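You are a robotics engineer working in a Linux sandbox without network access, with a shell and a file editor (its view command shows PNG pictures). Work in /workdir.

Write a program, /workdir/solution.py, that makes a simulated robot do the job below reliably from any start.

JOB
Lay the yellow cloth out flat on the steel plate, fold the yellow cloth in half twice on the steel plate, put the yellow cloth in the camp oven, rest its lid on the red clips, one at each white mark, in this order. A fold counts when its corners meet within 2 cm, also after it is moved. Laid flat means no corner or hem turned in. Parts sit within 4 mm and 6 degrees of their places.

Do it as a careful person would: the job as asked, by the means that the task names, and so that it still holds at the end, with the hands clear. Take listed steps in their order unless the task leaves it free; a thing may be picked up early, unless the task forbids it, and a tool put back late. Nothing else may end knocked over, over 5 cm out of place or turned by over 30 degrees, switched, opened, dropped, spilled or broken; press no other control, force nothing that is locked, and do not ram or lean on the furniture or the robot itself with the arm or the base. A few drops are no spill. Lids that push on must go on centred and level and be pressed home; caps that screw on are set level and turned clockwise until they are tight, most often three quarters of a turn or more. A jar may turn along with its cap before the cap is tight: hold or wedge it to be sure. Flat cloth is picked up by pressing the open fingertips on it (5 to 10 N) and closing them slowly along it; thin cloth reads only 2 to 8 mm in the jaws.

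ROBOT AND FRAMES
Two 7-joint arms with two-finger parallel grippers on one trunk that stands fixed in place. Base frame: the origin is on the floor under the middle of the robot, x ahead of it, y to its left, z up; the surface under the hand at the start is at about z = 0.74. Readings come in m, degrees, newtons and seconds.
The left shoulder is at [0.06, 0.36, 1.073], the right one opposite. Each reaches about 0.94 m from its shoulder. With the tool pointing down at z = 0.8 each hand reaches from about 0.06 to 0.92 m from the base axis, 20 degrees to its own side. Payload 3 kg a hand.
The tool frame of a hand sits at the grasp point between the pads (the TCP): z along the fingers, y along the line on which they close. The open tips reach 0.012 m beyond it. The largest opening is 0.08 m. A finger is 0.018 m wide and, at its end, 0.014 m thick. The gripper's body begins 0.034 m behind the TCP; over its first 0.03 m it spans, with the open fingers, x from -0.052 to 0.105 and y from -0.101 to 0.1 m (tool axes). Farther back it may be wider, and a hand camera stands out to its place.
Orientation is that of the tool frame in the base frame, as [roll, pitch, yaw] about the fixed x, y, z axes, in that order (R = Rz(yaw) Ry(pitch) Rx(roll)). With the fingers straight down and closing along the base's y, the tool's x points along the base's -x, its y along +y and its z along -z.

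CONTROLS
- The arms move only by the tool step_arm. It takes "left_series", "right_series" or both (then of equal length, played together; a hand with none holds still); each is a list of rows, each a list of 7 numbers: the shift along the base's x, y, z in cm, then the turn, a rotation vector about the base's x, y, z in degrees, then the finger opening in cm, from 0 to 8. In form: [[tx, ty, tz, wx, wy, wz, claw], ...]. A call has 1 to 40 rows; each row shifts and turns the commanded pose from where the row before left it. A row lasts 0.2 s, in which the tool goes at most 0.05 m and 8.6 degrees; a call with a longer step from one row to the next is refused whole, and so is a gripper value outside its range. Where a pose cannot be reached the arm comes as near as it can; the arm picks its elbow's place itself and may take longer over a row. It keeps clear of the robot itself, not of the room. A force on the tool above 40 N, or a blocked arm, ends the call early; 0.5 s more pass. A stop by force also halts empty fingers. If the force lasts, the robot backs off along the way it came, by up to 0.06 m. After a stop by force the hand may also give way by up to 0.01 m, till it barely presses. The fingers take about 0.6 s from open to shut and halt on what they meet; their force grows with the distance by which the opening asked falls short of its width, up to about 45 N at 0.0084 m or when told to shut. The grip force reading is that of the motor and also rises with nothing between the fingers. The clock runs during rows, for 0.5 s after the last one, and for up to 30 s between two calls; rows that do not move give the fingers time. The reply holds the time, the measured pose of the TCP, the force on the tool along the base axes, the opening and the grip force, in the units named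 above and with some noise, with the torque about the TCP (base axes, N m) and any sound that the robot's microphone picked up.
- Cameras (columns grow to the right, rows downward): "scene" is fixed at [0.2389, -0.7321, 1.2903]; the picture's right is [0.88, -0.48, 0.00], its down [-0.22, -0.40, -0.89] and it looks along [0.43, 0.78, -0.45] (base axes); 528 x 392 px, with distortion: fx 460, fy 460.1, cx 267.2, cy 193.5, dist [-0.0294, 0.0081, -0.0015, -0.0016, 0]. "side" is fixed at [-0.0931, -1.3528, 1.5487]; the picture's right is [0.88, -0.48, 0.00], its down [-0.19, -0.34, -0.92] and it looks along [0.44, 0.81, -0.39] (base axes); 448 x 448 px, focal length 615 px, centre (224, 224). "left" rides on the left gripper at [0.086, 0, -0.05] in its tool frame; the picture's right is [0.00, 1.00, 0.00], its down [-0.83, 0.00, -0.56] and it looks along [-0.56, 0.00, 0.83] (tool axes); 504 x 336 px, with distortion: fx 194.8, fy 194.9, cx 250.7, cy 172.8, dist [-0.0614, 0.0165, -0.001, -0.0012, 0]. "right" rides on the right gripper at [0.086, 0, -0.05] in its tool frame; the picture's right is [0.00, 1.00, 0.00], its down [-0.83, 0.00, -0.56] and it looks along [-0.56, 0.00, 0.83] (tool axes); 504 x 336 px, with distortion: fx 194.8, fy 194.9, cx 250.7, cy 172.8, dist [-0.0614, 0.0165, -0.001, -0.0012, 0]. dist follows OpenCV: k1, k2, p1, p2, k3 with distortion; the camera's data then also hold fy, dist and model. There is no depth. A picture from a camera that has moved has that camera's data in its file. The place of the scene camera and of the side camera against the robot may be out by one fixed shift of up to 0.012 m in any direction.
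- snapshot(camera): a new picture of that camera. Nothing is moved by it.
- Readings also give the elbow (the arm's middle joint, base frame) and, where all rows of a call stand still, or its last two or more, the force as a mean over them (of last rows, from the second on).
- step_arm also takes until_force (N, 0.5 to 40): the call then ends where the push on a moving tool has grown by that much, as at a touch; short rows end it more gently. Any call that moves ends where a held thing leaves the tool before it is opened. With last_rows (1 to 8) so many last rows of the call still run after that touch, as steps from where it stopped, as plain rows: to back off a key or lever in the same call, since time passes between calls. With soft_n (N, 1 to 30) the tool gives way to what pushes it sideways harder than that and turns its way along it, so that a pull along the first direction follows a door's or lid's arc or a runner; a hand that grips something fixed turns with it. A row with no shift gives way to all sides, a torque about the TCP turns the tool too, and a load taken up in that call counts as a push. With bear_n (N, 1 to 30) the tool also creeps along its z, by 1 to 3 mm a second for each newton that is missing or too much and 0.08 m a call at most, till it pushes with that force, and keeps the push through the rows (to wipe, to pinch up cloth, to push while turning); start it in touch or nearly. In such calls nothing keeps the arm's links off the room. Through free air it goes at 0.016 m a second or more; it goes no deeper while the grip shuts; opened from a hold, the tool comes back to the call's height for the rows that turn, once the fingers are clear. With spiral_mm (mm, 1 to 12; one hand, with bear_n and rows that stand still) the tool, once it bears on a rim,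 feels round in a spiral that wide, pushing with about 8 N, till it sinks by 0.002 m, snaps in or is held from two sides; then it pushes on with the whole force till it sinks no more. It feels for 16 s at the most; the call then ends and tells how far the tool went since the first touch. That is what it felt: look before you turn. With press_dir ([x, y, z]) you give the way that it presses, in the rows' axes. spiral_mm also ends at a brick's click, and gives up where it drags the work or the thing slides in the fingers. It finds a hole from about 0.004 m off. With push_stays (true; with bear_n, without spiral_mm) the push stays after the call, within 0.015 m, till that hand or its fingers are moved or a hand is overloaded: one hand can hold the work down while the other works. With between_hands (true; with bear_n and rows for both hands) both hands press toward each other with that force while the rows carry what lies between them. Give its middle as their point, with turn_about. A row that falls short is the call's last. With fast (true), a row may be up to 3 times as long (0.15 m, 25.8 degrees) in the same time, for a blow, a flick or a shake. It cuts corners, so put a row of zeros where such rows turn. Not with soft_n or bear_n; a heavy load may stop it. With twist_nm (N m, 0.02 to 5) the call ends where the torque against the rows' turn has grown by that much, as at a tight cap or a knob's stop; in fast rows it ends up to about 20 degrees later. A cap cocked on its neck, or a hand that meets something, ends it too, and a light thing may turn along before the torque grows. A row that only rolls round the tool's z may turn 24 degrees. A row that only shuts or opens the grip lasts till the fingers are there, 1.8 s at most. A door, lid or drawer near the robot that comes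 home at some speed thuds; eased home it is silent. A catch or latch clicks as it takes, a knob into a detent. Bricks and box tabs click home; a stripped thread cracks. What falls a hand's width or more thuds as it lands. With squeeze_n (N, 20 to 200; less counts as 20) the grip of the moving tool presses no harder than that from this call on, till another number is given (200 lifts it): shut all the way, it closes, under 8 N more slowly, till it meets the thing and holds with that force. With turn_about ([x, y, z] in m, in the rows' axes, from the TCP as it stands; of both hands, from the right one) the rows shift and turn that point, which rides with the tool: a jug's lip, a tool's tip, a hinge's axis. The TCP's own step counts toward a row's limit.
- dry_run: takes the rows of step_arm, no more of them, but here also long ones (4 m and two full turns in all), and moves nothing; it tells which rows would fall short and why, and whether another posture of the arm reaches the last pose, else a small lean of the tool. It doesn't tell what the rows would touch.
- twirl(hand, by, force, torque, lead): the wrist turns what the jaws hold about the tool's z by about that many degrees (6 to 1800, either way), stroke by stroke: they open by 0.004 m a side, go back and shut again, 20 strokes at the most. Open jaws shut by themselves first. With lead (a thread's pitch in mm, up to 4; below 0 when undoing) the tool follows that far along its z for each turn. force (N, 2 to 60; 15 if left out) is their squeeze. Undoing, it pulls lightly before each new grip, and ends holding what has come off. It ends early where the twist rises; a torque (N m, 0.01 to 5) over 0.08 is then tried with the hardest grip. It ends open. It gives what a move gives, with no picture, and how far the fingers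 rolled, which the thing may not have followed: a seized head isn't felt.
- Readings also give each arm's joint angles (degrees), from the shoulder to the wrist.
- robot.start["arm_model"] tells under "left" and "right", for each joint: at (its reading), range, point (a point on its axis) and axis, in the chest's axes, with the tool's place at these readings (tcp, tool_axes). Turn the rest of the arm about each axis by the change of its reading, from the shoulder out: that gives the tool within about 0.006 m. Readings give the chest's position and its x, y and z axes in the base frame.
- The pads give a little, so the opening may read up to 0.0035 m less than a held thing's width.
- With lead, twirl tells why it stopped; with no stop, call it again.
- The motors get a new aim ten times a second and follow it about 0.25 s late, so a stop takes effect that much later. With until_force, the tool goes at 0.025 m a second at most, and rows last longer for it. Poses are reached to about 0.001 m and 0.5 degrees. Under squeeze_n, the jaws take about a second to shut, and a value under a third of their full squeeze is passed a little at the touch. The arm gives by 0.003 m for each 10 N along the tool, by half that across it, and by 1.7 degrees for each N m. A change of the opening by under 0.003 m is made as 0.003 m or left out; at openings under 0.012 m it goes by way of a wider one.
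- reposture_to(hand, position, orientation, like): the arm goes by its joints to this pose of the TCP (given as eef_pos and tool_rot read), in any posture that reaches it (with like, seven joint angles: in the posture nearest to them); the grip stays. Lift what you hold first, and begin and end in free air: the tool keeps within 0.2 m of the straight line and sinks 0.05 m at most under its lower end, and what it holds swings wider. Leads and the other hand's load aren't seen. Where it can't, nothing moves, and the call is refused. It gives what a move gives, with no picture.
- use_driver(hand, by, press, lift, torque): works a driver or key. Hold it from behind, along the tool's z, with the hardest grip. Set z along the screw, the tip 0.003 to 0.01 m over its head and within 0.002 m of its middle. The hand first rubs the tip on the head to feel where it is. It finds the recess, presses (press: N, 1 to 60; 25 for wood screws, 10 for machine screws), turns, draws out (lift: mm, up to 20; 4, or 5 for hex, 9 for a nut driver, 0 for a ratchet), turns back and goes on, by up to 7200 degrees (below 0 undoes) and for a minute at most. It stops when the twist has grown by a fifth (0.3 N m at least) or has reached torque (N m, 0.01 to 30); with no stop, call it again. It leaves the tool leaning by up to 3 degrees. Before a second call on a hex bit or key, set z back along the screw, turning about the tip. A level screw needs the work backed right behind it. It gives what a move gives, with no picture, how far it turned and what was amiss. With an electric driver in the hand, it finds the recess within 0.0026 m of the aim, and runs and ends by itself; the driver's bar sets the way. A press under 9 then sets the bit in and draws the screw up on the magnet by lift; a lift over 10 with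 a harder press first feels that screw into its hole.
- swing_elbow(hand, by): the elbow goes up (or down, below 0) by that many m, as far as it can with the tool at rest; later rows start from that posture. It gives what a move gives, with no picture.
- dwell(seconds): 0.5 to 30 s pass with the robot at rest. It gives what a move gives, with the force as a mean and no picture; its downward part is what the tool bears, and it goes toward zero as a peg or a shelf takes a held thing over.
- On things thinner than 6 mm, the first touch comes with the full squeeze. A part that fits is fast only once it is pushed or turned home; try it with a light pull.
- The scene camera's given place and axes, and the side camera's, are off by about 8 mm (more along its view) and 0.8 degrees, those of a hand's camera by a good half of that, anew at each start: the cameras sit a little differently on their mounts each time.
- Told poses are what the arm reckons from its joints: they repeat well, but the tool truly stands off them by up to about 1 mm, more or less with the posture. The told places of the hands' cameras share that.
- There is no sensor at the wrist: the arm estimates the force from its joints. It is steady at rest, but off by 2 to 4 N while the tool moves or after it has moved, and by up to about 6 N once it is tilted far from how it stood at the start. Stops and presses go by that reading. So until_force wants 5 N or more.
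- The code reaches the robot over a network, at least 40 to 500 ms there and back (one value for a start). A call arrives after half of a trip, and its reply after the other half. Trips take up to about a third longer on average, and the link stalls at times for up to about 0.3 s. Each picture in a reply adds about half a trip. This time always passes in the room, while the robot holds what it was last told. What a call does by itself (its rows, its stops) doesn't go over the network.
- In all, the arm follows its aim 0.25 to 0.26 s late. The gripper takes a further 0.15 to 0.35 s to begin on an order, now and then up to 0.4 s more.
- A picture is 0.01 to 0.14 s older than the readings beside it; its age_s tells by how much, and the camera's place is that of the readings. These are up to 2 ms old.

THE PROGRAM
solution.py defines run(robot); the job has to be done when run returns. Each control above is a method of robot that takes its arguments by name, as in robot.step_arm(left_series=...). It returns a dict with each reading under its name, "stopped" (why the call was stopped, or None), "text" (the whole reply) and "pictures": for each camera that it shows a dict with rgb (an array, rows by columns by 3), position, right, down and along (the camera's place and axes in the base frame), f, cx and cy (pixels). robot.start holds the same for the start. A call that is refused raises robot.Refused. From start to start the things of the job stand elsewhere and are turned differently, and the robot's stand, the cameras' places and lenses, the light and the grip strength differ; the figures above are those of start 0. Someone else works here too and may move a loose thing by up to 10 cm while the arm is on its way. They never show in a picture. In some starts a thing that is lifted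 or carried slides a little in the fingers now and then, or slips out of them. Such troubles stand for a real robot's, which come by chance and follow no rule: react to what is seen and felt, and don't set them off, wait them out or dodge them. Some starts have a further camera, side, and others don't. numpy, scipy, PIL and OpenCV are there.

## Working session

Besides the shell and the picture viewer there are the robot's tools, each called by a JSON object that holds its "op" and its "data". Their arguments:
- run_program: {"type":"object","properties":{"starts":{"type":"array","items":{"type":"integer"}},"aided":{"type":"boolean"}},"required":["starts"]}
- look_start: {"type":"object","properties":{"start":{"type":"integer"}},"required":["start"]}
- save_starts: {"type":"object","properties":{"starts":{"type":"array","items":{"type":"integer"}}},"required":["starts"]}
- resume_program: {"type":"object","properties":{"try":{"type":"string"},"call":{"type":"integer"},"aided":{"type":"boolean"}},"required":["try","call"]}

Start 0 reads:
t: 0.0
left_eef_pos: [0.5567, 0.3965, 1.0137]
left_tool_rot: [-180.0, 0.0, 180.0]
left_force: [0.0, 0.0, 0.0]
left_moment: [0.0, 0.0, 0.0]
left_grip_width: 0.0802
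left_grasp_force: 0.0
left_joint angles: [-3.3, -4.4, -0.9, 132.9, -0.1, 51.6, -4.2]
left_elbow: [0.1181, 0.3651, 1.3942]
right_eef_pos: [0.6081, -0.1819, 1.0557]
right_tool_rot: [180.0, 0.0, 180.0]
right_force: [0.0, 0.0, 0.0]
right_moment: [0.0, 0.0, 0.0]
right_grip_width: 0.0802
right_grasp_force: 0.1
right_joint angles: [12.7, 5.7, 5.5, 113.7, -0.6, 60.6, 18.5]
right_elbow: [0.169, -0.3269, 1.3789]
chest position: [-0.0002, -0.0, 1.0731]
chest axes: [[1.0, -0.0004, 0.0], [0.0004, 1.0, 0.0], [0.0, 0.0, 1.0]]
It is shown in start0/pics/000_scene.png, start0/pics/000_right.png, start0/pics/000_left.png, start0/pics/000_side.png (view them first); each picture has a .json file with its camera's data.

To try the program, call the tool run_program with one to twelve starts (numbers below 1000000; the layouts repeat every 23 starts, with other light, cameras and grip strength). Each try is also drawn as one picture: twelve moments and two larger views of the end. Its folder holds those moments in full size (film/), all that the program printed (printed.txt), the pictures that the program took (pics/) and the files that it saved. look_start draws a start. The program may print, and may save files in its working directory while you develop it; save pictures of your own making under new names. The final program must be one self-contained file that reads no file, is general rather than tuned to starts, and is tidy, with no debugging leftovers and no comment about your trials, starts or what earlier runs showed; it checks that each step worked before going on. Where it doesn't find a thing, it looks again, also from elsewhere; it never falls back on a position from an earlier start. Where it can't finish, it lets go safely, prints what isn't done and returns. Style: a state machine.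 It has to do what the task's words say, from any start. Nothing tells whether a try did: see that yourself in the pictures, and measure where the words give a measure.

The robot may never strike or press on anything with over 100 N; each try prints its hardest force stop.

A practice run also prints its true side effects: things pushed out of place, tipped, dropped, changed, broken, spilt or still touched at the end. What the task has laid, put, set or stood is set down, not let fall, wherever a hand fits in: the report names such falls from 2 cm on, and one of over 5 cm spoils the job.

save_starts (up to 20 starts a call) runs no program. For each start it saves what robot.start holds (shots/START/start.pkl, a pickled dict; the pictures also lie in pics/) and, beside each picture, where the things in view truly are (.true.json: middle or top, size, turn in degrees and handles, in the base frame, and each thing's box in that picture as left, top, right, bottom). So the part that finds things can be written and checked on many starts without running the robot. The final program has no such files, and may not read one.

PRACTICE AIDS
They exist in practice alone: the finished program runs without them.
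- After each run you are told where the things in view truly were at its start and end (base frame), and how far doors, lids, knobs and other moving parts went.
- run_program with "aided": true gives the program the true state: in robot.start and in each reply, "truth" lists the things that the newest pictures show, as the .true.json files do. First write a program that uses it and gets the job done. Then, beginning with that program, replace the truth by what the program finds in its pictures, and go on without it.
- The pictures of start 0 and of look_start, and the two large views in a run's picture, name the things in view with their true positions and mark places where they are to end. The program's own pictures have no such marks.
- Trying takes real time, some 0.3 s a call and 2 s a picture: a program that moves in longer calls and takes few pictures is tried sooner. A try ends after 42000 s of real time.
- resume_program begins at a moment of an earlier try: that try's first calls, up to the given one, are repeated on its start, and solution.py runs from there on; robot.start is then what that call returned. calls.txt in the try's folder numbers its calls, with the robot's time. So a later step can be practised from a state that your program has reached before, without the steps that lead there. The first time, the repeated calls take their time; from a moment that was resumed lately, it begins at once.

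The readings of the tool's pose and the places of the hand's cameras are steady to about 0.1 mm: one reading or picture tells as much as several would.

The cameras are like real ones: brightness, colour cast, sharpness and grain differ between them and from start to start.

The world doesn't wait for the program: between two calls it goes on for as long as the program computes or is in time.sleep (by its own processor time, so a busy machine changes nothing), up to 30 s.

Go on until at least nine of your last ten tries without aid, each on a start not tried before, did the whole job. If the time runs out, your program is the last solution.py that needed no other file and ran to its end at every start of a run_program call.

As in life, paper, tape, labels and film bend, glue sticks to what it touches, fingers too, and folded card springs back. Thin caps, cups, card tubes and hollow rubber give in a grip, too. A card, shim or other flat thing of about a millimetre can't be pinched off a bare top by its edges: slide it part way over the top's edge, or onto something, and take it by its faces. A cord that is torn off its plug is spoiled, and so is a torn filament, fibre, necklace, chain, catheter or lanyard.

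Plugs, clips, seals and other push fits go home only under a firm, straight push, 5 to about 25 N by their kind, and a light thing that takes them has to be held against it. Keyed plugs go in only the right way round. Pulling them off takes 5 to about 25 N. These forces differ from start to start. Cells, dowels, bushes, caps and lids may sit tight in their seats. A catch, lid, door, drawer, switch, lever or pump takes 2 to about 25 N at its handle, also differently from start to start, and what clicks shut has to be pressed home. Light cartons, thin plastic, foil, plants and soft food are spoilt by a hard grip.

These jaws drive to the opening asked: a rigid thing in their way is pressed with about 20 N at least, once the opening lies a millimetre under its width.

```bash
cd /workdir; ls -laR . | head -50; cat start0/pics/*.json; nproc; free -g; python3 -c "import sys, numpy, scipy, cv2; print(sys.version, numpy.__version__, scipy.__version__, cv2.__version__)"
```

```text
.:
total 16
drwxr-xr-x  4 agent agent 4096 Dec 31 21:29 .
drwxr-xr-x 22 root  root  4096 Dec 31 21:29 ..
drwxr-xr-x  2 agent agent 4096 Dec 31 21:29 pics
drwxr-xr-x  3 agent agent 4096 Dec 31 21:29 start0

./pics:
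total 8
drwxr-xr-x 2 agent agent 4096 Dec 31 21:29 .
drwxr-xr-x 4 agent agent 4096 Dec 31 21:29 ..

./start0:
total 12
drwxr-xr-x 3 agent agent 4096 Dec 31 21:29 .
drwxr-xr-x 4 agent agent 4096 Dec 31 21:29 ..
drwxr-xr-x 2 agent agent 4096 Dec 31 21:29 pics

./start0/pics:
total 1048
drwxr-xr-x 2 agent agent   4096 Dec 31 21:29 .
drwxr-xr-x 3 agent agent   4096 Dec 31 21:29 ..
-rw-r--r-- 1 agent agent    274 Jan  1  1970 000_left.json
-rw-r--r-- 1 agent agent 234652 Jan  1  1970 000_left.png
-rw-r--r-- 1 agent agent    274 Jan  1  1970 000_right.json
-rw-r--r-- 1 agent agent 235681 Jan  1  1970 000_right.png
-rw-r--r-- 1 agent agent    279 Jan  1  1970 000_scene.json
-rw-r--r-- 1 agent agent 280135 Jan  1  1970 000_scene.png
-rw-r--r-- 1 agent agent    197 Jan  1  1970 000_side.json
-rw-r--r-- 1 agent agent 287667 Jan  1  1970 000_side.png
{"position": [0.4701, 0.3967, 1.065], "right": [-0.0001, 1.0, 0.0003], "down": [0.8276, -0.0002, 0.5614], "along": [0.5614, 0.0004, -0.8276], "f": 194.8, "cx": 250.7, "cy": 172.8, "fy": 194.9, "dist": [-0.0614, 0.0165, -0.001, -0.0012, 0], "model": "radial", "age_s": 0.027}{"position": [0.522, -0.1828, 1.1067], "right": [0.0001, 1.0, 0.0007], "down": [0.8271, -0.0005, 0.5621], "along": [0.5621, 0.0006, -0.8271], "f": 194.8, "cx": 250.7, "cy": 172.8, "fy": 194.9, "dist": [-0.0614, 0.0165, -0.001, -0.0012, 0], "model": "radial", "age_s": 0.048}{"position": [0.2389, -0.7321, 1.2903], "right": [0.8754, -0.4834, 0.0], "down": [-0.2186, -0.3959, -0.8919], "along": [0.4311, 0.7808, -0.4523], "f": 460.0, "cx": 267.2, "cy": 193.5, "fy": 460.1, "dist": [-0.0294, 0.0081, -0.0015, -0.0016, 0], "model": "radial", "age_s": 0.026}{"position": [-0.0931, -1.3528, 1.5487], "right": [0.8773, -0.48, 0.0], "down": [-0.1855, -0.339, -0.9223], "along": [0.4427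, 0.8091, -0.3864], "f": 615.4, "cx": 224.0, "cy": 224.0, "age_s": 0.048}2
               total        used        free      shared  buff/cache   available
Mem:               3           0           3           0           0           3
Swap:              0           0           0
3.13.15 (main, Aug  5 2026, 12:25:43) [GCC 15.3.0] 2.3.5 1.16.1 4.12.0
```

View /workdir/start0/pics/000_scene.png

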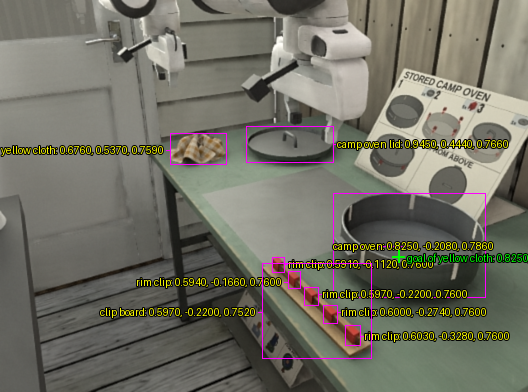

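View /workdir/start0/pics/000_right.png

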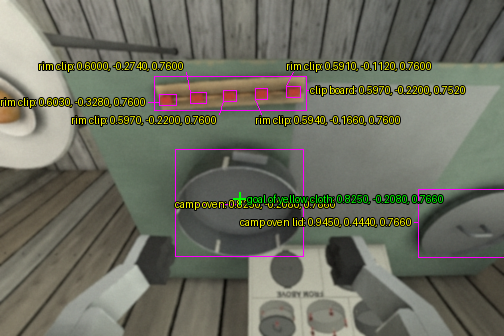

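View /workdir/start0/pics/000_left.png

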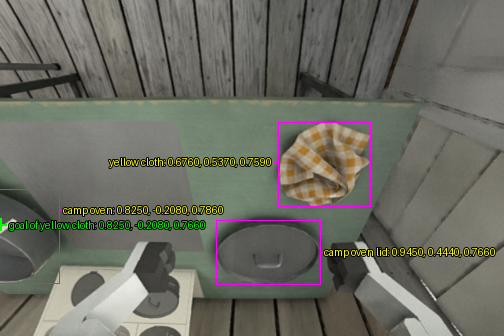

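View /workdir/start0/pics/000_side.png

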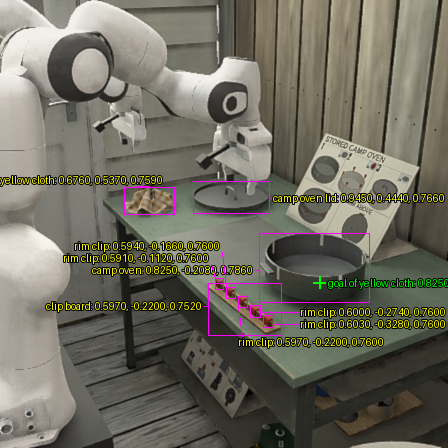

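{"op": "save_starts", "data": {"starts": [0,1,2,3,4,5,6,7,8,9,10,11,12,13,14,15,16,17,18,19]}}

```text
shots/0: start.pkl, pics/000_scene.true.json, pics/000_right.true.json, pics/000_left.true.json, pics/000_side.true.json
shots/1: start.pkl, pics/000_scene.true.json, pics/000_right.true.json, pics/000_left.true.json, pics/000_side.true.json
shots/2: start.pkl, pics/000_scene.true.json, pics/000_right.true.json, pics/000_left.true.json, pics/000_side.true.json
shots/3: start.pkl, pics/000_scene.true.json, pics/000_right.true.json, pics/000_left.true.json, pics/000_side.true.json
shots/4: start.pkl, pics/000_scene.true.json, pics/000_right.true.json, pics/000_left.true.json, pics/000_side.true.json
shots/5: start.pkl, pics/000_scene.true.json, pics/000_right.true.json, pics/000_left.true.json, pics/000_side.true.json
shots/6: start.pkl, pics/000_scene.true.json, pics/000_right.true.json, pics/000_left.true.json, pics/000_side.true.json
shots/7: start.pkl, pics/000_scene.true.json, pics/000_right.true.json, pics/000_left.true.json, pics/000_side.true.json
shots/8: start.pkl, pics/000_scene.true.json, pics/000_right.true.json, pics/000_left.true.json, pics/000_side.true.json
shots/9: start.pkl, pics/000_scene.true.json, pics/000_right.true.json, pics/000_left.true.json, pics/000_side.true.json
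shots/10: start.pkl, pics/000_scene.true.json, pics/000_right.true.json, pics/000_left.true.json, pics/000_side.true.json
shots/11: start.pkl, pics/000_scene.true.json, pics/000_right.true.json, pics/000_left.true.json, pics/000_side.true.json
shots/12: start.pkl, pics/000_scene.true.json, pics/000_right.true.json, pics/000_left.true.json, pics/000_side.true.json
shots/13: start.pkl, pics/000_scene.true.json, pics/000_right.true.json, pics/000_left.true.json, pics/000_side.true.json
shots/14: start.pkl, pics/000_scene.true.json, pics/000_right.true.json, pics/000_left.true.json, pics/000_side.true.json
shots/15: start.pkl, pics/000_scene.true.json, pics/000_right.true.json, pics/000_left.true.json, pics/000_side.true.json
shots/16: start.pkl, pics/000_scene.true.json, pics/000_right.true.json, pics/000_left.true.json, pics/000_side.true.json
shots/17: start.pkl, pics/000_scene.true.json, pics/000_right.true.json, pics/000_left.true.json, pics/000_side.true.json
shots/18: start.pkl, pics/000_scene.true.json, pics/000_right.true.json, pics/000_left.true.json, pics/000_side.true.json
shots/19: start.pkl, pics/000_scene.true.json, pics/000_right.true.json, pics/000_left.true.json, pics/000_side.true.json
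```

```bash
cd /workdir; ls -R shots/0; cat shots/0/pics/000_scene.true.json; echo; cat shots/0/pics/000_left.true.json; echo; python3 -c "
import pickle
s=pickle.load(open('shots/0/start.pkl','rb'))
for k,v in s.items():
    if k=='pictures':
        for c,p in v.items(): print(c,{a:(b.shape if hasattr(b,'shape') else b) for a,b in p.items()})
    else: print(k,repr(v))
"
```

```text
shots/0:
pics
start.pkl

shots/0/pics:
000_left.json
000_left.png
000_left.true.json
000_right.json
000_right.png
000_right.true.json
000_scene.json
000_scene.png
000_scene.true.json
000_side.json
000_side.png
000_side.true.json
{"time_s": 0.0, "things": [{"name": "yellow cloth", "centre": [0.676, 0.537, 0.759], "corners": [[0.727, 0.469, 0.748], [0.74, 0.556, 0.769], [0.602, 0.611, 0.741], [0.601, 0.477, 0.753]], "top_z": 0.793, "own_corners": [[0.672, 0.545, 0.741], [0.682, 0.451, 0.746], [0.697, 0.455, 0.763], [0.602, 0.611, 0.741]], "lies_open": 0.29, "box": [170, 133, 226, 164]}, {"name": "steel plate", "top": [0.765, 0.085, 0.74], "size": [0.37, 0.37], "yaw": -90.0}, {"name": "oven", "top": [0.825, -0.208, 0.766], "size": [0.189, 0.189], "yaw": -99.0}, {"name": "camp oven", "centre": [0.825, -0.208, 0.786], "size": [0.26, 0.292, 0.092], "yaw": -99.0, "tilt": 0, "foot_top_z": [0.74, 0.832], "box": [333, 193, 485, 297]}, {"name": "rim clip", "centre": [0.591, -0.112, 0.76], "size": [0.02, 0.013, 0.02], "yaw": -87.0, "tilt": 0, "foot_top_z": [0.75, 0.77], "box": [272, 257, 284, 272]}, {"name": "rim clip", "centre": [0.594, -0.166, 0.76], "size": [0.02, 0.013, 0.02], "yaw": -87.0, "tilt": 0, "foot_top_z": [0.75, 0.77], "box": [288, 271, 300, 288]}, {"name": "rim clip", "centre": [0.597, -0.22, 0.76], "size": [0.02, 0.013, 0.02], "yaw": -87.0, "tilt": 0, "foot_top_z": [0.75, 0.77], "box":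 [304, 287, 318, 305]}, {"name": "rim clip", "centre": [0.6, -0.274, 0.76], "size": [0.02, 0.013, 0.02], "yaw": -87.0, "tilt": 0, "foot_top_z": [0.75, 0.77], "box": [323, 305, 337, 323]}, {"name": "rim clip", "centre": [0.603, -0.328, 0.76], "size": [0.02, 0.013, 0.02], "yaw": -87.0, "tilt": 0, "foot_top_z": [0.75, 0.77], "box": [345, 325, 360, 345]}, {"name": "camp oven lid", "centre": [0.945, 0.444, 0.766], "size": [0.272, 0.272, 0.052], "yaw": -88.0, "tilt": 0, "foot_top_z": [0.74, 0.792], "handles": [[0.945, 0.444, 0.784]], "box": [246, 126, 333, 162]}, {"name": "clip board", "centre": [0.597, -0.22, 0.752], "size": [0.26, 0.044, 0.025], "yaw": -87.0, "tilt": 0, "foot_top_z": [0.74, 0.765], "box": [262, 263, 371, 358]}]}
{"time_s": 0.0, "things": [{"name": "yellow cloth", "centre": [0.676, 0.537, 0.759], "corners": [[0.727, 0.469, 0.748], [0.74, 0.556, 0.769], [0.602, 0.611, 0.741], [0.601, 0.477, 0.753]], "top_z": 0.793, "own_corners": [[0.672, 0.545, 0.741], [0.682, 0.451, 0.746], [0.697, 0.455, 0.763], [0.602, 0.611, 0.741]], "lies_open": 0.29, "box": [278, 122, 370, 206]}, {"name": "steel plate", "top": [0.765, 0.085, 0.74], "size": [0.37, 0.37], "yaw": -90.0}, {"name": "oven", "top": [0.825, -0.208, 0.766], "size": [0.189, 0.189], "yaw": -99.0}, {"name": "camp oven", "centre": [0.825, -0.208, 0.786], "size": [0.26, 0.292, 0.092], "yaw": -99.0, "tilt": 0, "foot_top_z": [0.74, 0.832], "box": [-15, 189, 59, 283]}, {"name": "rim clip", "centre": [0.591, -0.112, 0.76], "size": [0.02, 0.013, 0.02], "yaw": -87.0, "tilt": 0, "foot_top_z": [0.75, 0.77]}, {"name": "rim clip", "centre": [0.594, -0.166, 0.76], "size": [0.02, 0.013, 0.02], "yaw": -87.0, "tilt": 0, "foot_top_z": [0.75, 0.77]}, {"name": "rim clip", "centre": [0.597, -0.22, 0.76], "size": [0.02, 0.013, 0.02], "yaw":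 -87.0, "tilt": 0, "foot_top_z": [0.75, 0.77]}, {"name": "rim clip", "centre": [0.6, -0.274, 0.76], "size": [0.02, 0.013, 0.02], "yaw": -87.0, "tilt": 0, "foot_top_z": [0.75, 0.77]}, {"name": "rim clip", "centre": [0.603, -0.328, 0.76], "size": [0.02, 0.013, 0.02], "yaw": -87.0, "tilt": 0, "foot_top_z": [0.75, 0.77]}, {"name": "camp oven lid", "centre": [0.945, 0.444, 0.766], "size": [0.272, 0.272, 0.052], "yaw": -88.0, "tilt": 0, "foot_top_z": [0.74, 0.792], "handles": [[0.945, 0.444, 0.784]], "box": [216, 220, 320, 284]}, {"name": "clip board", "centre": [0.597, -0.22, 0.752], "size": [0.26, 0.044, 0.025], "yaw": -87.0, "tilt": 0, "foot_top_z": [0.74, 0.765]}]}
stopped None
text 't: 0.0\nleft_eef_pos: [0.5567, 0.3965, 1.0137]\nleft_tool_rot: [-180.0, 0.0, 180.0]\nleft_force: [0.0, 0.0, 0.0]\nleft_moment: [0.0, 0.0, 0.0]\nleft_grip_width: 0.0802\nleft_grasp_force: 0.0\nleft_joint angles: [-3.3, -4.4, -0.9, 132.9, -0.1, 51.6, -4.2]\nleft_elbow: [0.1181, 0.3651, 1.3942]\nright_eef_pos: [0.6081, -0.1819, 1.0557]\nright_tool_rot: [180.0, 0.0, 180.0]\nright_force: [0.0, 0.0, 0.0]\nright_moment: [0.0, 0.0, 0.0]\nright_grip_width: 0.0802\nright_grasp_force: 0.1\nright_joint angles: [12.7, 5.7, 5.5, 113.7, -0.6, 60.6, 18.5]\nright_elbow: [0.169, -0.3269, 1.3789]\nchest position: [-0.0002, -0.0, 1.0731]\nchest axes: [[1.0, -0.0004, 0.0], [0.0004, 1.0, 0.0], [0.0, 0.0, 1.0]]'
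t 0.0
left_eef_pos [0.5567, 0.3965, 1.0137]
left_tool_rot [-180.0, 0.0, 180.0]
left_force [0.0, 0.0, 0.0]
left_moment [0.0, 0.0, 0.0]
left_grip_width 0.0802
left_grasp_force 0.0
left_joint angles [-3.3, -4.4, -0.9, 132.9, -0.1, 51.6, -4.2]
left_elbow [0.1181, 0.3651, 1.3942]
right_eef_pos [0.6081, -0.1819, 1.0557]
right_tool_rot [180.0, 0.0, 180.0]
right_force [0.0, 0.0, 0.0]
right_moment [0.0, 0.0, 0.0]
right_grip_width 0.0802
right_grasp_force 0.1
right_joint angles [12.7, 5.7, 5.5, 113.7, -0.6, 60.6, 18.5]
right_elbow [0.169, -0.3269, 1.3789]
chest position [-0.0002, -0.0, 1.0731]
chest axes [[1.0, -0.0004, 0.0], [0.0004, 1.0, 0.0], [0.0, 0.0, 1.0]]
scene {'position': (3,), 'right': (3,), 'down': (3,), 'along': (3,), 'f': 460.0, 'cx': 267.2, 'cy': 193.5, 'fy': 460.1, 'dist': (5,), 'model': 'radial', 'age_s': 0.026, 'rgb': (392, 528, 3)}
right {'position': (3,), 'right': (3,), 'down': (3,), 'along': (3,), 'f': 194.8, 'cx': 250.7, 'cy': 172.8, 'fy': 194.9, 'dist': (5,), 'model': 'radial', 'age_s': 0.048, 'rgb': (336, 504, 3)}
left {'position': (3,), 'right': (3,), 'down': (3,), 'along': (3,), 'f': 194.8, 'cx': 250.7, 'cy': 172.8, 'fy': 194.9, 'dist': (5,), 'model': 'radial', 'age_s': 0.027, 'rgb': (336, 504, 3)}
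side {'position': (3,), 'right': (3,), 'down': (3,), 'along': (3,), 'f': 615.4, 'cx': 224.0, 'cy': 224.0, 'age_s': 0.048, 'rgb': (448, 448, 3)}
arm_model {'left': {'at': [-3.28, -4.45, -0.95, 132.85, -0.1, 51.59, -4.17], 'range': [[-164.0, 164.0], [-99.0, 99.0], [-164.0, 164.0], [6.0, 174.0], [-164.0, 164.0], [-33.0, 179.0], [-209.0, 119.0]], 'point': [[0.06, 0.36, 0.0], [0.06, 0.36, 0.0], [0.0355, 0.3586, 0.315], [0.1176, 0.3647, 0.3214], [0.4688, 0.3904, 0.1476], [0.4688, 0.3904, 0.1476], [0.5566, 0.3968, 0.0406]], 'axis': [[0.0, 0.0, -1.0], [-0.0572, 0.9984, 0.0], [0.0775, 0.0044, -0.997], [-0.0736, 0.9973, -0.0013], [-0.7816, -0.0569, 0.6212], [-0.0725, 0.9974, 0.0001], [-0.0001, -0.0001, 1.0]], 'slides': [False, False, False, False, False, False, False], 'tcp': [0.5566, 0.3968, -0.0594], 'tool_axes': [[-1.0, 0.0002, -0.0001], [0.0002, 1.0, 0.0001], [0.0001, 0.0001, -1.0]]}, 'right': {'at': [12.73, 5.72, 5.46, 113.68, -0.61, 60.59, 18.49], 'range': [[-164.0, 164.0], [-99.0, 99.0], [-164.0, 164.0], [6.0, 174.0], [-164.0, 164.0], [-33.0, 179.0], [-209.0, 119.0]], 'point': [[0.06, -0.36, 0.0], [0.06, -0.36, 0.0], [0.0907, -0.3531, 0.3144], [0.1687, -0.3274, 0.3062], [0.5248, -0.2094, 0.1898], [0.5248, -0.2094, 0.1898], [0.6083, -0.1815, 0.0828]], 'axis': [[0.0, 0.0, 1.0], [-0.2204, 0.9754, 0.0], [0.0972, 0.022, 0.995], [-0.3118, 0.9501, 0.0095], [0.8265, 0.2761, -0.4905], [-0.3167, 0.9485, 0.0003], [0.0005, 0.0004, -1.0]], 'slides': [False, False, False, False, False, False, False], 'tcp': [0.6083, -0.1814, -0.0172], 'tool_axes': [[-1.0, 0.0004, -0.0005], [0.0004, 1.0, 0.0004], [0.0005, 0.0004, -1.0]]}}
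```

{"op": "save_starts", "data": {"starts": [20,21,22,23,24,25,46,47]}}

```text
shots/20: start.pkl, pics/000_scene.true.json, pics/000_right.true.json, pics/000_left.true.json, pics/000_side.true.json
shots/21: start.pkl, pics/000_scene.true.json, pics/000_right.true.json, pics/000_left.true.json, pics/000_side.true.json
shots/22: start.pkl, pics/000_scene.true.json, pics/000_right.true.json, pics/000_left.true.json, pics/000_side.true.json
shots/23: start.pkl, pics/000_scene.true.json, pics/000_right.true.json, pics/000_left.true.json, pics/000_side.true.json
shots/24: start.pkl, pics/000_scene.true.json, pics/000_right.true.json, pics/000_left.true.json, pics/000_side.true.json
shots/25: start.pkl, pics/000_scene.true.json, pics/000_right.true.json, pics/000_left.true.json, pics/000_side.true.json
shots/46: start.pkl, pics/000_scene.true.json, pics/000_right.true.json, pics/000_left.true.json, pics/000_side.true.json
shots/47: start.pkl, pics/000_scene.true.json, pics/000_right.true.json, pics/000_left.true.json, pics/000_side.true.json
```

```bash
cd /workdir; cat > /tmp/a.py <<'E'
import pickle,json,glob,numpy as np,cv2
for n in list(range(26))+[46,47]:
    s=pickle.load(open(f'shots/{n}/start.pkl','rb'))
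    th={}
    for f in glob.glob(f'shots/{n}/pics/*.true.json'):
        for t in json.load(open(f))['things']:
            th.setdefault(t['name'],{})[tuple(t.get('centre',t.get('top')))]=t
    print('==',n,[k for k in ('scene','side') if k in s], 'L',s['left_eef_pos'],'R',s['right_eef_pos'],s['chest position'], s['scene']['position'])
    for k,v in th.items():
        if k=='rim clip':
            print('   clips',len(v),[ (c[0],c[1]) for c in v], list(v.values())[0]['size'],list(v.values())[0]['yaw'],list(v.values())[0]['foot_top_z']);continue
        for t in v.values():
            print('  ',{a:b for a,b in t.items() if a not in('box','corners','tilt','handles')})
E
python3 /tmp/a.py
```

```text
Traceback (most recent call last):
  File "/tmp/a.py", line 8, in <module>
    print('==',n,[k for k in ('scene','side') if k in s], 'L',s['left_eef_pos'],'R',s['right_eef_pos'],s['chest position'], s['scene']['position'])
                                                                                                                            ~^^^^^^^^^
KeyError: 'scene'
```

```bash
cd /workdir; sed -i "s/k in s\]/k in s['pictures']]/; s/s\['scene'\]/s['pictures']['scene']/" /tmp/a.py; python3 /tmp/a.py > /tmp/a.txt; head -c 29000 /tmp/a.txt | head -130
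```

```text
== 0 ['scene', 'side'] L [0.5567, 0.3965, 1.0137] R [0.6081, -0.1819, 1.0557] [-0.0002, -0.0, 1.0731] [ 0.2389 -0.7321  1.2903]
   {'name': 'yellow cloth', 'centre': [0.676, 0.537, 0.759], 'top_z': 0.793, 'own_corners': [[0.672, 0.545, 0.741], [0.682, 0.451, 0.746], [0.697, 0.455, 0.763], [0.602, 0.611, 0.741]], 'lies_open': 0.29}
   {'name': 'steel plate', 'top': [0.765, 0.085, 0.74], 'size': [0.37, 0.37], 'yaw': -90.0}
   {'name': 'oven', 'top': [0.825, -0.208, 0.766], 'size': [0.189, 0.189], 'yaw': -99.0}
   {'name': 'camp oven', 'centre': [0.825, -0.208, 0.786], 'size': [0.26, 0.292, 0.092], 'yaw': -99.0, 'foot_top_z': [0.74, 0.832]}
   clips 5 [(0.591, -0.112), (0.594, -0.166), (0.597, -0.22), (0.6, -0.274), (0.603, -0.328)] [0.02, 0.013, 0.02] -87.0 [0.75, 0.77]
   {'name': 'camp oven lid', 'centre': [0.945, 0.444, 0.766], 'size': [0.272, 0.272, 0.052], 'yaw': -88.0, 'foot_top_z': [0.74, 0.792]}
   {'name': 'clip board', 'centre': [0.597, -0.22, 0.752], 'size': [0.26, 0.044, 0.025], 'yaw': -87.0, 'foot_top_z': [0.74, 0.765]}
== 1 ['scene', 'side'] L [0.4625, 0.2367, 1.03] R [0.6396, -0.1459, 1.0513] [0.0, 0.0001, 1.0731] [ 0.1859 -0.7294  1.3485]
   {'name': 'yellow cloth', 'centre': [0.676, 0.537, 0.759], 'top_z': 0.793, 'own_corners': [[0.671, 0.546, 0.741], [0.682, 0.451, 0.746], [0.697, 0.456, 0.763], [0.602, 0.611, 0.741]], 'lies_open': 0.29}
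   {'name': 'steel plate', 'top': [0.765, 0.085, 0.74], 'size': [0.37, 0.37], 'yaw': -90.0}
   {'name': 'oven', 'top': [0.84, -0.272, 0.766], 'size': [0.189, 0.189], 'yaw': -82.0}
   {'name': 'camp oven', 'centre': [0.84, -0.272, 0.786], 'size': [0.26, 0.292, 0.092], 'yaw': -82.0, 'foot_top_z': [0.74, 0.832]}
   clips 5 [(0.617, -0.126), (0.614, -0.18), (0.611, -0.234), (0.608, -0.288), (0.605, -0.342)] [0.02, 0.013, 0.02] -93.0 [0.75, 0.77]
   {'name': 'camp oven lid', 'centre': [0.941, 0.435, 0.766], 'size': [0.272, 0.272, 0.052], 'yaw': -87.0, 'foot_top_z': [0.74, 0.792]}
   {'name': 'clip board', 'centre': [0.611, -0.234, 0.752], 'size': [0.26, 0.044, 0.025], 'yaw': -93.0, 'foot_top_z': [0.74, 0.765]}
== 2 ['scene', 'side'] L [0.5641, 0.2886, 1.1054] R [0.4961, -0.1385, 1.0695] [-0.0001, 0.0002, 1.0728] [ 0.0603 -0.718   1.1662]
   {'name': 'yellow cloth', 'centre': [0.676, 0.537, 0.759], 'top_z': 0.793, 'own_corners': [[0.671, 0.546, 0.741], [0.682, 0.451, 0.746], [0.697, 0.456, 0.763], [0.602, 0.611, 0.741]], 'lies_open': 0.29}
   {'name': 'steel plate', 'top': [0.765, 0.085, 0.74], 'size': [0.37, 0.37], 'yaw': -90.0}
   {'name': 'oven', 'top': [0.83, -0.287, 0.766], 'size': [0.189, 0.189], 'yaw': -94.0}
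   {'name': 'camp oven', 'centre': [0.83, -0.287, 0.786], 'size': [0.26, 0.292, 0.092], 'yaw': -94.0, 'foot_top_z': [0.74, 0.832]}
   clips 5 [(0.625, -0.119), (0.623, -0.173), (0.621, -0.227), (0.619, -0.281), (0.617, -0.335)] [0.02, 0.013, 0.02] -92.0 [0.75, 0.77]
   {'name': 'camp oven lid', 'centre': [0.946, 0.441, 0.766], 'size': [0.272, 0.272, 0.052], 'yaw': -89.0, 'foot_top_z': [0.74, 0.792]}
   {'name': 'clip board', 'centre': [0.621, -0.227, 0.752], 'size': [0.26, 0.044, 0.025], 'yaw': -92.0, 'foot_top_z': [0.74, 0.765]}
== 3 ['scene', 'side'] L [0.4767, 0.2437, 1.0667] R [0.5831, -0.1809, 1.0153] [0.0001, -0.0002, 1.0732] [ 0.3777 -0.8675  1.0851]
   {'name': 'yellow cloth', 'centre': [0.676, 0.537, 0.759], 'top_z': 0.793, 'own_corners': [[0.671, 0.546, 0.741], [0.682, 0.451, 0.746], [0.697, 0.456, 0.763], [0.602, 0.611, 0.741]], 'lies_open': 0.29}
   {'name': 'steel plate', 'top': [0.765, 0.085, 0.74], 'size': [0.37, 0.37], 'yaw': -90.0}
   {'name': 'oven', 'top': [0.815, -0.189, 0.766], 'size': [0.189, 0.189], 'yaw': -96.0}
   {'name': 'camp oven', 'centre': [0.815, -0.189, 0.786], 'size': [0.26, 0.292, 0.092], 'yaw': -96.0, 'foot_top_z': [0.74, 0.832]}
   clips 5 [(0.605, -0.122), (0.606, -0.176), (0.607, -0.23), (0.608, -0.284), (0.609, -0.338)] [0.02, 0.013, 0.02] -89.0 [0.75, 0.77]
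   {'name': 'camp oven lid', 'centre': [0.929, 0.452, 0.766], 'size': [0.272, 0.272, 0.052], 'yaw': -105.0, 'foot_top_z': [0.74, 0.792]}
   {'name': 'clip board', 'centre': [0.607, -0.23, 0.752], 'size': [0.26, 0.044, 0.025], 'yaw': -89.0, 'foot_top_z': [0.74, 0.765]}
== 4 ['scene', 'side'] L [0.4455, 0.2639, 1.0857] R [0.5501, -0.1423, 1.0612] [0.0002, 0.0, 1.0729] [ 0.2459 -0.6396  1.4919]
   {'name': 'yellow cloth', 'centre': [0.676, 0.537, 0.759], 'top_z': 0.793, 'own_corners': [[0.671, 0.546, 0.741], [0.682, 0.451, 0.746], [0.697, 0.456, 0.763], [0.602, 0.611, 0.741]], 'lies_open': 0.29}
   {'name': 'steel plate', 'top': [0.765, 0.085, 0.74], 'size': [0.37, 0.37], 'yaw': -90.0}
   {'name': 'oven', 'top': [0.817, -0.262, 0.766], 'size': [0.189, 0.189], 'yaw': -92.0}
   {'name': 'camp oven', 'centre': [0.817, -0.262, 0.786], 'size': [0.26, 0.292, 0.092], 'yaw': -92.0, 'foot_top_z': [0.74, 0.832]}
   clips 5 [(0.608, -0.129), (0.607, -0.183), (0.606, -0.237), (0.605, -0.291), (0.605, -0.345)] [0.02, 0.013, 0.02] -91.0 [0.75, 0.77]
   {'name': 'camp oven lid', 'centre': [0.921, 0.429, 0.766], 'size': [0.272, 0.272, 0.052], 'yaw': -89.0, 'foot_top_z': [0.74, 0.792]}
   {'name': 'clip board', 'centre': [0.606, -0.237, 0.752], 'size': [0.26, 0.044, 0.025], 'yaw': -91.0, 'foot_top_z': [0.74, 0.765]}
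== 5 ['scene', 'side'] L [0.424, 0.2973, 1.1209] R [0.5646, -0.1038, 1.0872] [0.0001, 0.0, 1.073] [ 0.2216 -0.7591  1.3118]
   {'name': 'yellow cloth', 'centre': [0.676, 0.537, 0.759], 'top_z': 0.793, 'own_corners': [[0.672, 0.545, 0.741], [0.682, 0.451, 0.746], [0.697, 0.455, 0.763], [0.602, 0.611, 0.741]], 'lies_open': 0.29}
   {'name': 'steel plate', 'top': [0.765, 0.085, 0.74], 'size': [0.37, 0.37], 'yaw': -90.0}
   {'name': 'oven', 'top': [0.831, -0.255, 0.766], 'size': [0.189, 0.189], 'yaw': -93.0}
   {'name': 'camp oven', 'centre': [0.831, -0.255, 0.786], 'size': [0.26, 0.292, 0.092], 'yaw': -93.0, 'foot_top_z': [0.74, 0.832]}
   clips 5 [(0.596, -0.112), (0.594, -0.166), (0.593, -0.22), (0.592, -0.274), (0.591, -0.328)] [0.02, 0.013, 0.02] -91.0 [0.75, 0.77]
   {'name': 'camp oven lid', 'centre': [0.936, 0.443, 0.766], 'size': [0.272, 0.272, 0.052], 'yaw': -82.0, 'foot_top_z': [0.74, 0.792]}
   {'name': 'clip board', 'centre': [0.593, -0.22, 0.752], 'size': [0.26, 0.044, 0.025], 'yaw': -91.0, 'foot_top_z': [0.74, 0.765]}
== 6 ['scene', 'side'] L [0.5458, 0.3194, 1.022] R [0.5676, -0.163, 1.0261] [0.0, -0.0001, 1.0729] [ 0.4494 -0.7598  1.4574]
   {'name': 'yellow cloth', 'centre': [0.676, 0.537, 0.759], 'top_z': 0.793, 'own_corners': [[0.672, 0.545, 0.741], [0.682, 0.451, 0.746], [0.697, 0.455, 0.763], [0.602, 0.611, 0.741]], 'lies_open': 0.29}
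   {'name': 'steel plate', 'top': [0.765, 0.085, 0.74], 'size': [0.37, 0.37], 'yaw': -90.0}
   {'name': 'oven', 'top': [0.829, -0.26, 0.766], 'size': [0.189, 0.189], 'yaw': -94.0}
   {'name': 'camp oven', 'centre': [0.829, -0.26, 0.786], 'size': [0.26, 0.292, 0.092], 'yaw': -94.0, 'foot_top_z': [0.74, 0.832]}
   clips 5 [(0.601, -0.122), (0.601, -0.176), (0.602, -0.23), (0.602, -0.284), (0.602, -0.338)] [0.02, 0.013, 0.02] -90.0 [0.75, 0.77]
   {'name': 'camp oven lid', 'centre': [0.935, 0.426, 0.766], 'size': [0.272, 0.272, 0.052], 'yaw': -94.0, 'foot_top_z': [0.74, 0.792]}
   {'name': 'clip board', 'centre': [0.602, -0.23, 0.752], 'size': [0.26, 0.044, 0.025], 'yaw': -90.0, 'foot_top_z': [0.74, 0.765]}
== 7 ['scene', 'side'] L [0.5945, 0.2684, 1.0693] R [0.6667, -0.1683, 1.0735] [0.0, -0.0001, 1.073] [ 0.4602 -0.7369  1.4815]
   {'name': 'yellow cloth', 'centre': [0.676, 0.537, 0.759], 'top_z': 0.793, 'own_corners': [[0.672, 0.545, 0.741], [0.682, 0.451, 0.746], [0.697, 0.455, 0.763], [0.602, 0.611, 0.741]], 'lies_open': 0.29}
   {'name': 'steel plate', 'top': [0.765, 0.085, 0.74], 'size': [0.37, 0.37], 'yaw': -90.0}
   {'name': 'oven', 'top': [0.83, -0.256, 0.766], 'size': [0.189, 0.189], 'yaw': -88.0}
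   {'name': 'camp oven', 'centre': [0.83, -0.256, 0.786], 'size': [0.26, 0.292, 0.092], 'yaw': -88.0, 'foot_top_z': [0.74, 0.832]}
   clips 5 [(0.595, -0.131), (0.596, -0.185), (0.597, -0.239), (0.598, -0.293), (0.6, -0.347)] [0.02, 0.013, 0.02] -89.0 [0.75, 0.77]
   {'name': 'camp oven lid', 'centre': [0.923, 0.426, 0.766], 'size': [0.272, 0.272, 0.052], 'yaw': -86.0, 'foot_top_z': [0.74, 0.792]}
   {'name': 'clip board', 'centre': [0.597, -0.239, 0.752], 'size': [0.26, 0.044, 0.025], 'yaw': -89.0, 'foot_top_z': [0.74, 0.765]}
== 8 ['scene', 'side'] L [0.6017, 0.2706, 1.1166] R [0.5726, -0.1263, 1.0745] [-0.0, -0.0001, 1.0729] [ 0.1596 -0.6439  1.4712]
   {'name': 'yellow cloth', 'centre': [0.676, 0.537, 0.759], 'top_z': 0.793, 'own_corners': [[0.672, 0.545, 0.741], [0.682, 0.451, 0.746], [0.697, 0.455, 0.763], [0.602, 0.611, 0.741]], 'lies_open': 0.29}
   {'name': 'steel plate', 'top': [0.765, 0.085, 0.74], 'size': [0.37, 0.37], 'yaw': -90.0}
   {'name': 'oven', 'top': [0.834, -0.254, 0.766], 'size': [0.189, 0.189], 'yaw': -85.0}
   {'name': 'camp oven', 'centre': [0.834, -0.254, 0.786], 'size': [0.26, 0.292, 0.092], 'yaw': -85.0, 'foot_top_z': [0.74, 0.832]}
   clips 5 [(0.625, -0.132), (0.617, -0.186), (0.608, -0.239), (0.6, -0.292), (0.591, -0.346)] [0.02, 0.013, 0.02] -99.0 [0.75, 0.77]
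   {'name': 'camp oven lid', 'centre': [0.902, 0.465, 0.766], 'size': [0.272, 0.272, 0.052], 'yaw': -94.0, 'foot_top_z': [0.74, 0.792]}
   {'name': 'clip board', 'centre': [0.608, -0.239, 0.752], 'size': [0.26, 0.044, 0.025], 'yaw': -99.0, 'foot_top_z': [0.74, 0.765]}
== 9 ['scene', 'side'] L [0.5971, 0.301, 1.0447] R [0.5491, -0.148, 1.0771] [0.0001, -0.0, 1.0732] [ 0.103  -0.6731  1.1805]
   {'name': 'yellow cloth', 'centre': [0.676, 0.537, 0.759], 'top_z': 0.793, 'own_corners': [[0.671, 0.546, 0.741], [0.682, 0.451, 0.746], [0.697, 0.456, 0.763], [0.602, 0.611, 0.741]], 'lies_open': 0.29}
   {'name': 'steel plate', 'top': [0.765, 0.085, 0.74], 'size': [0.37, 0.37], 'yaw': -90.0}
   {'name': 'oven', 'top': [0.806, -0.208, 0.766], 'size': [0.189, 0.189], 'yaw': -90.0}
   {'name': 'camp oven', 'centre': [0.806, -0.208, 0.786], 'size': [0.26, 0.292, 0.092], 'yaw': -90.0, 'foot_top_z': [0.74, 0.832]}
   clips 5 [(0.608, -0.117), (0.605, -0.171), (0.602, -0.225), (0.599, -0.279), (0.596, -0.333)] [0.02, 0.013, 0.02] -93.0 [0.75, 0.77]
   {'name': 'camp oven lid', 'centre': [0.945, 0.444, 0.766], 'size': [0.272, 0.272, 0.052], 'yaw': -86.0, 'foot_top_z': [0.74, 0.792]}
   {'name': 'clip board', 'centre': [0.602, -0.225, 0.752], 'size': [0.26, 0.044, 0.025], 'yaw': -93.0, 'foot_top_z': [0.74, 0.765]}
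== 10 ['scene', 'side'] L [0.5889, 0.319, 1.1166] R [0.535, -0.1166, 1.105] [-0.0001, 0.0, 1.0729] [ 0.1669 -0.7158  1.2841]
   {'name': 'yellow cloth', 'centre': [0.676, 0.537, 0.759], 'top_z': 0.793, 'own_corners': [[0.672, 0.545, 0.741], [0.682, 0.451, 0.746], [0.697, 0.455, 0.763], [0.602, 0.611, 0.741]], 'lies_open': 0.29}
   {'name': 'steel plate', 'top': [0.765, 0.085, 0.74], 'size': [0.37, 0.37], 'yaw': -90.0}
   {'name': 'oven', 'top': [0.812, -0.21, 0.766], 'size': [0.189, 0.189], 'yaw': -86.0}
   {'name': 'camp oven', 'centre': [0.812, -0.21, 0.786], 'size': [0.26, 0.292, 0.092], 'yaw': -86.0, 'foot_top_z': [0.74, 0.832]}
   clips 5 [(0.613, -0.129), (0.613, -0.183), (0.613, -0.237), (0.613, -0.291), (0.613, -0.345)] [0.02, 0.013, 0.02] -90.0 [0.75, 0.77]
   {'name': 'camp oven lid', 'centre': [0.922, 0.451, 0.766], 'size': [0.272, 0.272, 0.052], 'yaw': -77.0, 'foot_top_z': [0.74, 0.792]}
   {'name': 'clip board', 'centre': [0.613, -0.237, 0.752], 'size': [0.26, 0.044, 0.025], 'yaw': -90.0, 'foot_top_z': [0.74, 0.765]}
== 11 ['scene', 'side'] L [0.5386, 0.2942, 1.1224] R [0.6267, -0.2414, 1.0256] [-0.0002, 0.0002, 1.073] [ 0.9395 -0.7623  1.4827]
   {'name': 'yellow cloth', 'centre': [0.676, 0.537, 0.759], 'top_z': 0.793, 'own_corners': [[0.672, 0.545, 0.741], [0.682, 0.451, 0.746], [0.697, 0.455, 0.763], [0.602, 0.611, 0.741]], 'lies_open': 0.29}
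   {'name': 'steel plate', 'top': [0.765, 0.085, 0.74], 'size': [0.37, 0.37], 'yaw': -90.0}
   {'name': 'oven', 'top': [0.811, -0.261, 0.766], 'size': [0.189, 0.189], 'yaw': -90.0}
   {'name': 'camp oven', 'centre': [0.811, -0.261, 0.786], 'size': [0.26, 0.292, 0.092], 'yaw': -90.0, 'foot_top_z': [0.74, 0.832]}
   clips 5 [(0.617, -0.127), (0.61, -0.181), (0.603, -0.234), (0.596, -0.288), (0.589, -0.342)] [0.02, 0.013, 0.02] -97.0 [0.75, 0.77]
   {'name': 'camp oven lid', 'centre': [0.919, 0.459, 0.766], 'size': [0.272, 0.272, 0.052], 'yaw': -94.0, 'foot_top_z': [0.74, 0.792]}
   {'name': 'clip board', 'centre': [0.603, -0.234, 0.752], 'size': [0.26, 0.044, 0.025], 'yaw': -97.0, 'foot_top_z': [0.74, 0.765]}
== 12 ['scene', 'side'] L [0.5131, 0.3204, 1.0739] R [0.621, -0.1792, 1.0624] [-0.0001, -0.0001, 1.0728] [ 0.2909 -0.8013  1.3677]
   {'name': 'yellow cloth', 'centre': [0.676, 0.537, 0.759], 'top_z': 0.793, 'own_corners': [[0.672, 0.545, 0.741], [0.682, 0.451, 0.746], [0.697, 0.455, 0.763], [0.602, 0.611, 0.741]], 'lies_open': 0.29}
   {'name': 'steel plate', 'top': [0.765, 0.085, 0.74], 'size': [0.37, 0.37], 'yaw': -90.0}
   {'name': 'oven', 'top': [0.817, -0.255, 0.766], 'size': [0.189, 0.189], 'yaw': -98.0}
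   {'name': 'camp oven', 'centre': [0.817, -0.255, 0.786], 'size': [0.26, 0.292, 0.092], 'yaw': -98.0, 'foot_top_z': [0.74, 0.832]}
   clips 5 [(0.587, -0.128), (0.591, -0.182), (0.595, -0.236), (0.599, -0.289), (0.603, -0.343)] [0.02, 0.013, 0.02] -86.0 [0.75, 0.77]
   {'name': 'camp oven lid', 'centre': [0.934, 0.462, 0.766], 'size': [0.272, 0.272, 0.052], 'yaw': -73.0, 'foot_top_z': [0.74, 0.792]}
   {'name': 'clip board', 'centre': [0.595, -0.236, 0.752], 'size': [0.26, 0.044, 0.025], 'yaw': -86.0, 'foot_top_z': [0.74, 0.765]}
== 13 ['scene', 'side'] L [0.4627, 0.2371, 1.0677] R [0.5895, -0.2207, 1.0672] [0.0, -0.0, 1.0731] [ 0.3095 -0.8297  1.2644]
   {'name': 'yellow cloth', 'centre': [0.676, 0.537, 0.759], 'top_z': 0.793, 'own_corners': [[0.672, 0.545, 0.741], [0.682, 0.451, 0.746], [0.697, 0.455, 0.763], [0.602, 0.611, 0.741]], 'lies_open': 0.29}
   {'name': 'steel plate', 'top': [0.765, 0.085, 0.74], 'size': [0.37, 0.37], 'yaw': -90.0}
   {'name': 'oven', 'top': [0.81, -0.257, 0.766], 'size': [0.189, 0.189], 'yaw': -94.0}
   {'name': 'camp oven', 'centre': [0.81, -0.257, 0.786], 'size': [0.26, 0.292, 0.092], 'yaw': -94.0, 'foot_top_z': [0.74, 0.832]}
   clips 5 [(0.605, -0.111), (0.605, -0.165), (0.605, -0.219), (0.605, -0.273), (0.605, -0.327)] [0.02, 0.013, 0.02] -90.0 [0.75, 0.77]
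   {'name': 'camp oven lid', 'centre': [0.943, 0.469, 0.766], 'size': [0.272, 0.272, 0.052], 'yaw': -90.0, 'foot_top_z': [0.74, 0.792]}
   {'name': 'clip board', 'centre': [0.605, -0.219, 0.752], 'size': [0.26, 0.044, 0.025], 'yaw': -90.0, 'foot_top_z': [0.74, 0.765]}
== 14 ['scene', 'side'] L [0.5538, 0.346, 1.1001] R [0.6689, -0.1303, 1.0868] [-0.0002, 0.0, 1.073] [ 0.4659 -0.7504  1.4669]
   {'name': 'yellow cloth', 'centre': [0.676, 0.537, 0.759], 'top_z': 0.793, 'own_corners': [[0.672, 0.545, 0.741], [0.682, 0.451, 0.746], [0.697, 0.455, 0.763], [0.602, 0.611, 0.741]], 'lies_open': 0.29}
   {'name': 'steel plate', 'top': [0.765, 0.085, 0.74], 'size': [0.37, 0.37], 'yaw': -90.0}
   {'name': 'oven', 'top': [0.819, -0.235, 0.766], 'size': [0.189, 0.189], 'yaw': -89.0}
   {'name': 'camp oven', 'centre': [0.819, -0.235, 0.786], 'size': [0.26, 0.292, 0.092], 'yaw': -89.0, 'foot_top_z': [0.74, 0.832]}
   clips 5 [(0.623, -0.123), (0.62, -0.176), (0.617, -0.23), (0.615, -0.284), (0.612, -0.338)] [0.02, 0.013, 0.02] -93.0 [0.75, 0.77]
   {'name': 'camp oven lid', 'centre': [0.929, 0.455, 0.766], 'size': [0.272, 0.272, 0.052], 'yaw': -92.0, 'foot_top_z': [0.74, 0.792]}
   {'name': 'clip board', 'centre': [0.617, -0.23, 0.752], 'size': [0.26, 0.044, 0.025], 'yaw': -93.0, 'foot_top_z': [0.74, 0.765]}
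== 15 ['scene', 'side'] L [0.5055, 0.2973, 1.0525] R [0.5197, -0.1592, 1.0595] [0.0, 0.0001, 1.073] [ 0.2591 -0.6634  1.466 ]
   {'name': 'yellow cloth', 'centre': [0.676, 0.537, 0.759], 'top_z': 0.793, 'own_corners': [[0.672, 0.545, 0.741], [0.682, 0.451, 0.746], [0.697, 0.455, 0.763], [0.602, 0.611, 0.741]], 'lies_open': 0.29}
   {'name': 'steel plate', 'top': [0.765, 0.085, 0.74], 'size': [0.37, 0.37], 'yaw': -90.0}
   {'name': 'oven', 'top': [0.831, -0.201, 0.766], 'size': [0.189, 0.189], 'yaw': -82.0}
   {'name': 'camp oven', 'centre': [0.831, -0.201, 0.786], 'size': [0.26, 0.292, 0.092], 'yaw': -82.0, 'foot_top_z': [0.74, 0.832]}
   clips 5 [(0.615, -0.111), (0.618, -0.165), (0.622, -0.218), (0.626, -0.272), (0.63, -0.326)] [0.02, 0.013, 0.02] -86.0 [0.75, 0.77]
   {'name': 'camp oven lid', 'centre': [0.917, 0.45, 0.766], 'size': [0.272, 0.272, 0.052], 'yaw': -80.0, 'foot_top_z': [0.74, 0.792]}
   {'name': 'clip board', 'centre': [0.622, -0.218, 0.752], 'size': [0.26, 0.044, 0.025], 'yaw': -86.0, 'foot_top_z': [0.74, 0.765]}
== 16 ['scene', 'side'] L [0.5614, 0.392, 1.0875] R [0.6306, -0.2048, 1.0226] [0.0001, 0.0001, 1.0731] [ 0.2154 -0.8328  1.1346]
   {'name': 'yellow cloth', 'centre': [0.676, 0.537, 0.759], 'top_z': 0.793, 'own_corners': [[0.672, 0.545, 0.741], [0.682, 0.451, 0.746], [0.697, 0.455, 0.763], [0.602, 0.611, 0.741]], 'lies_open': 0.29}
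```

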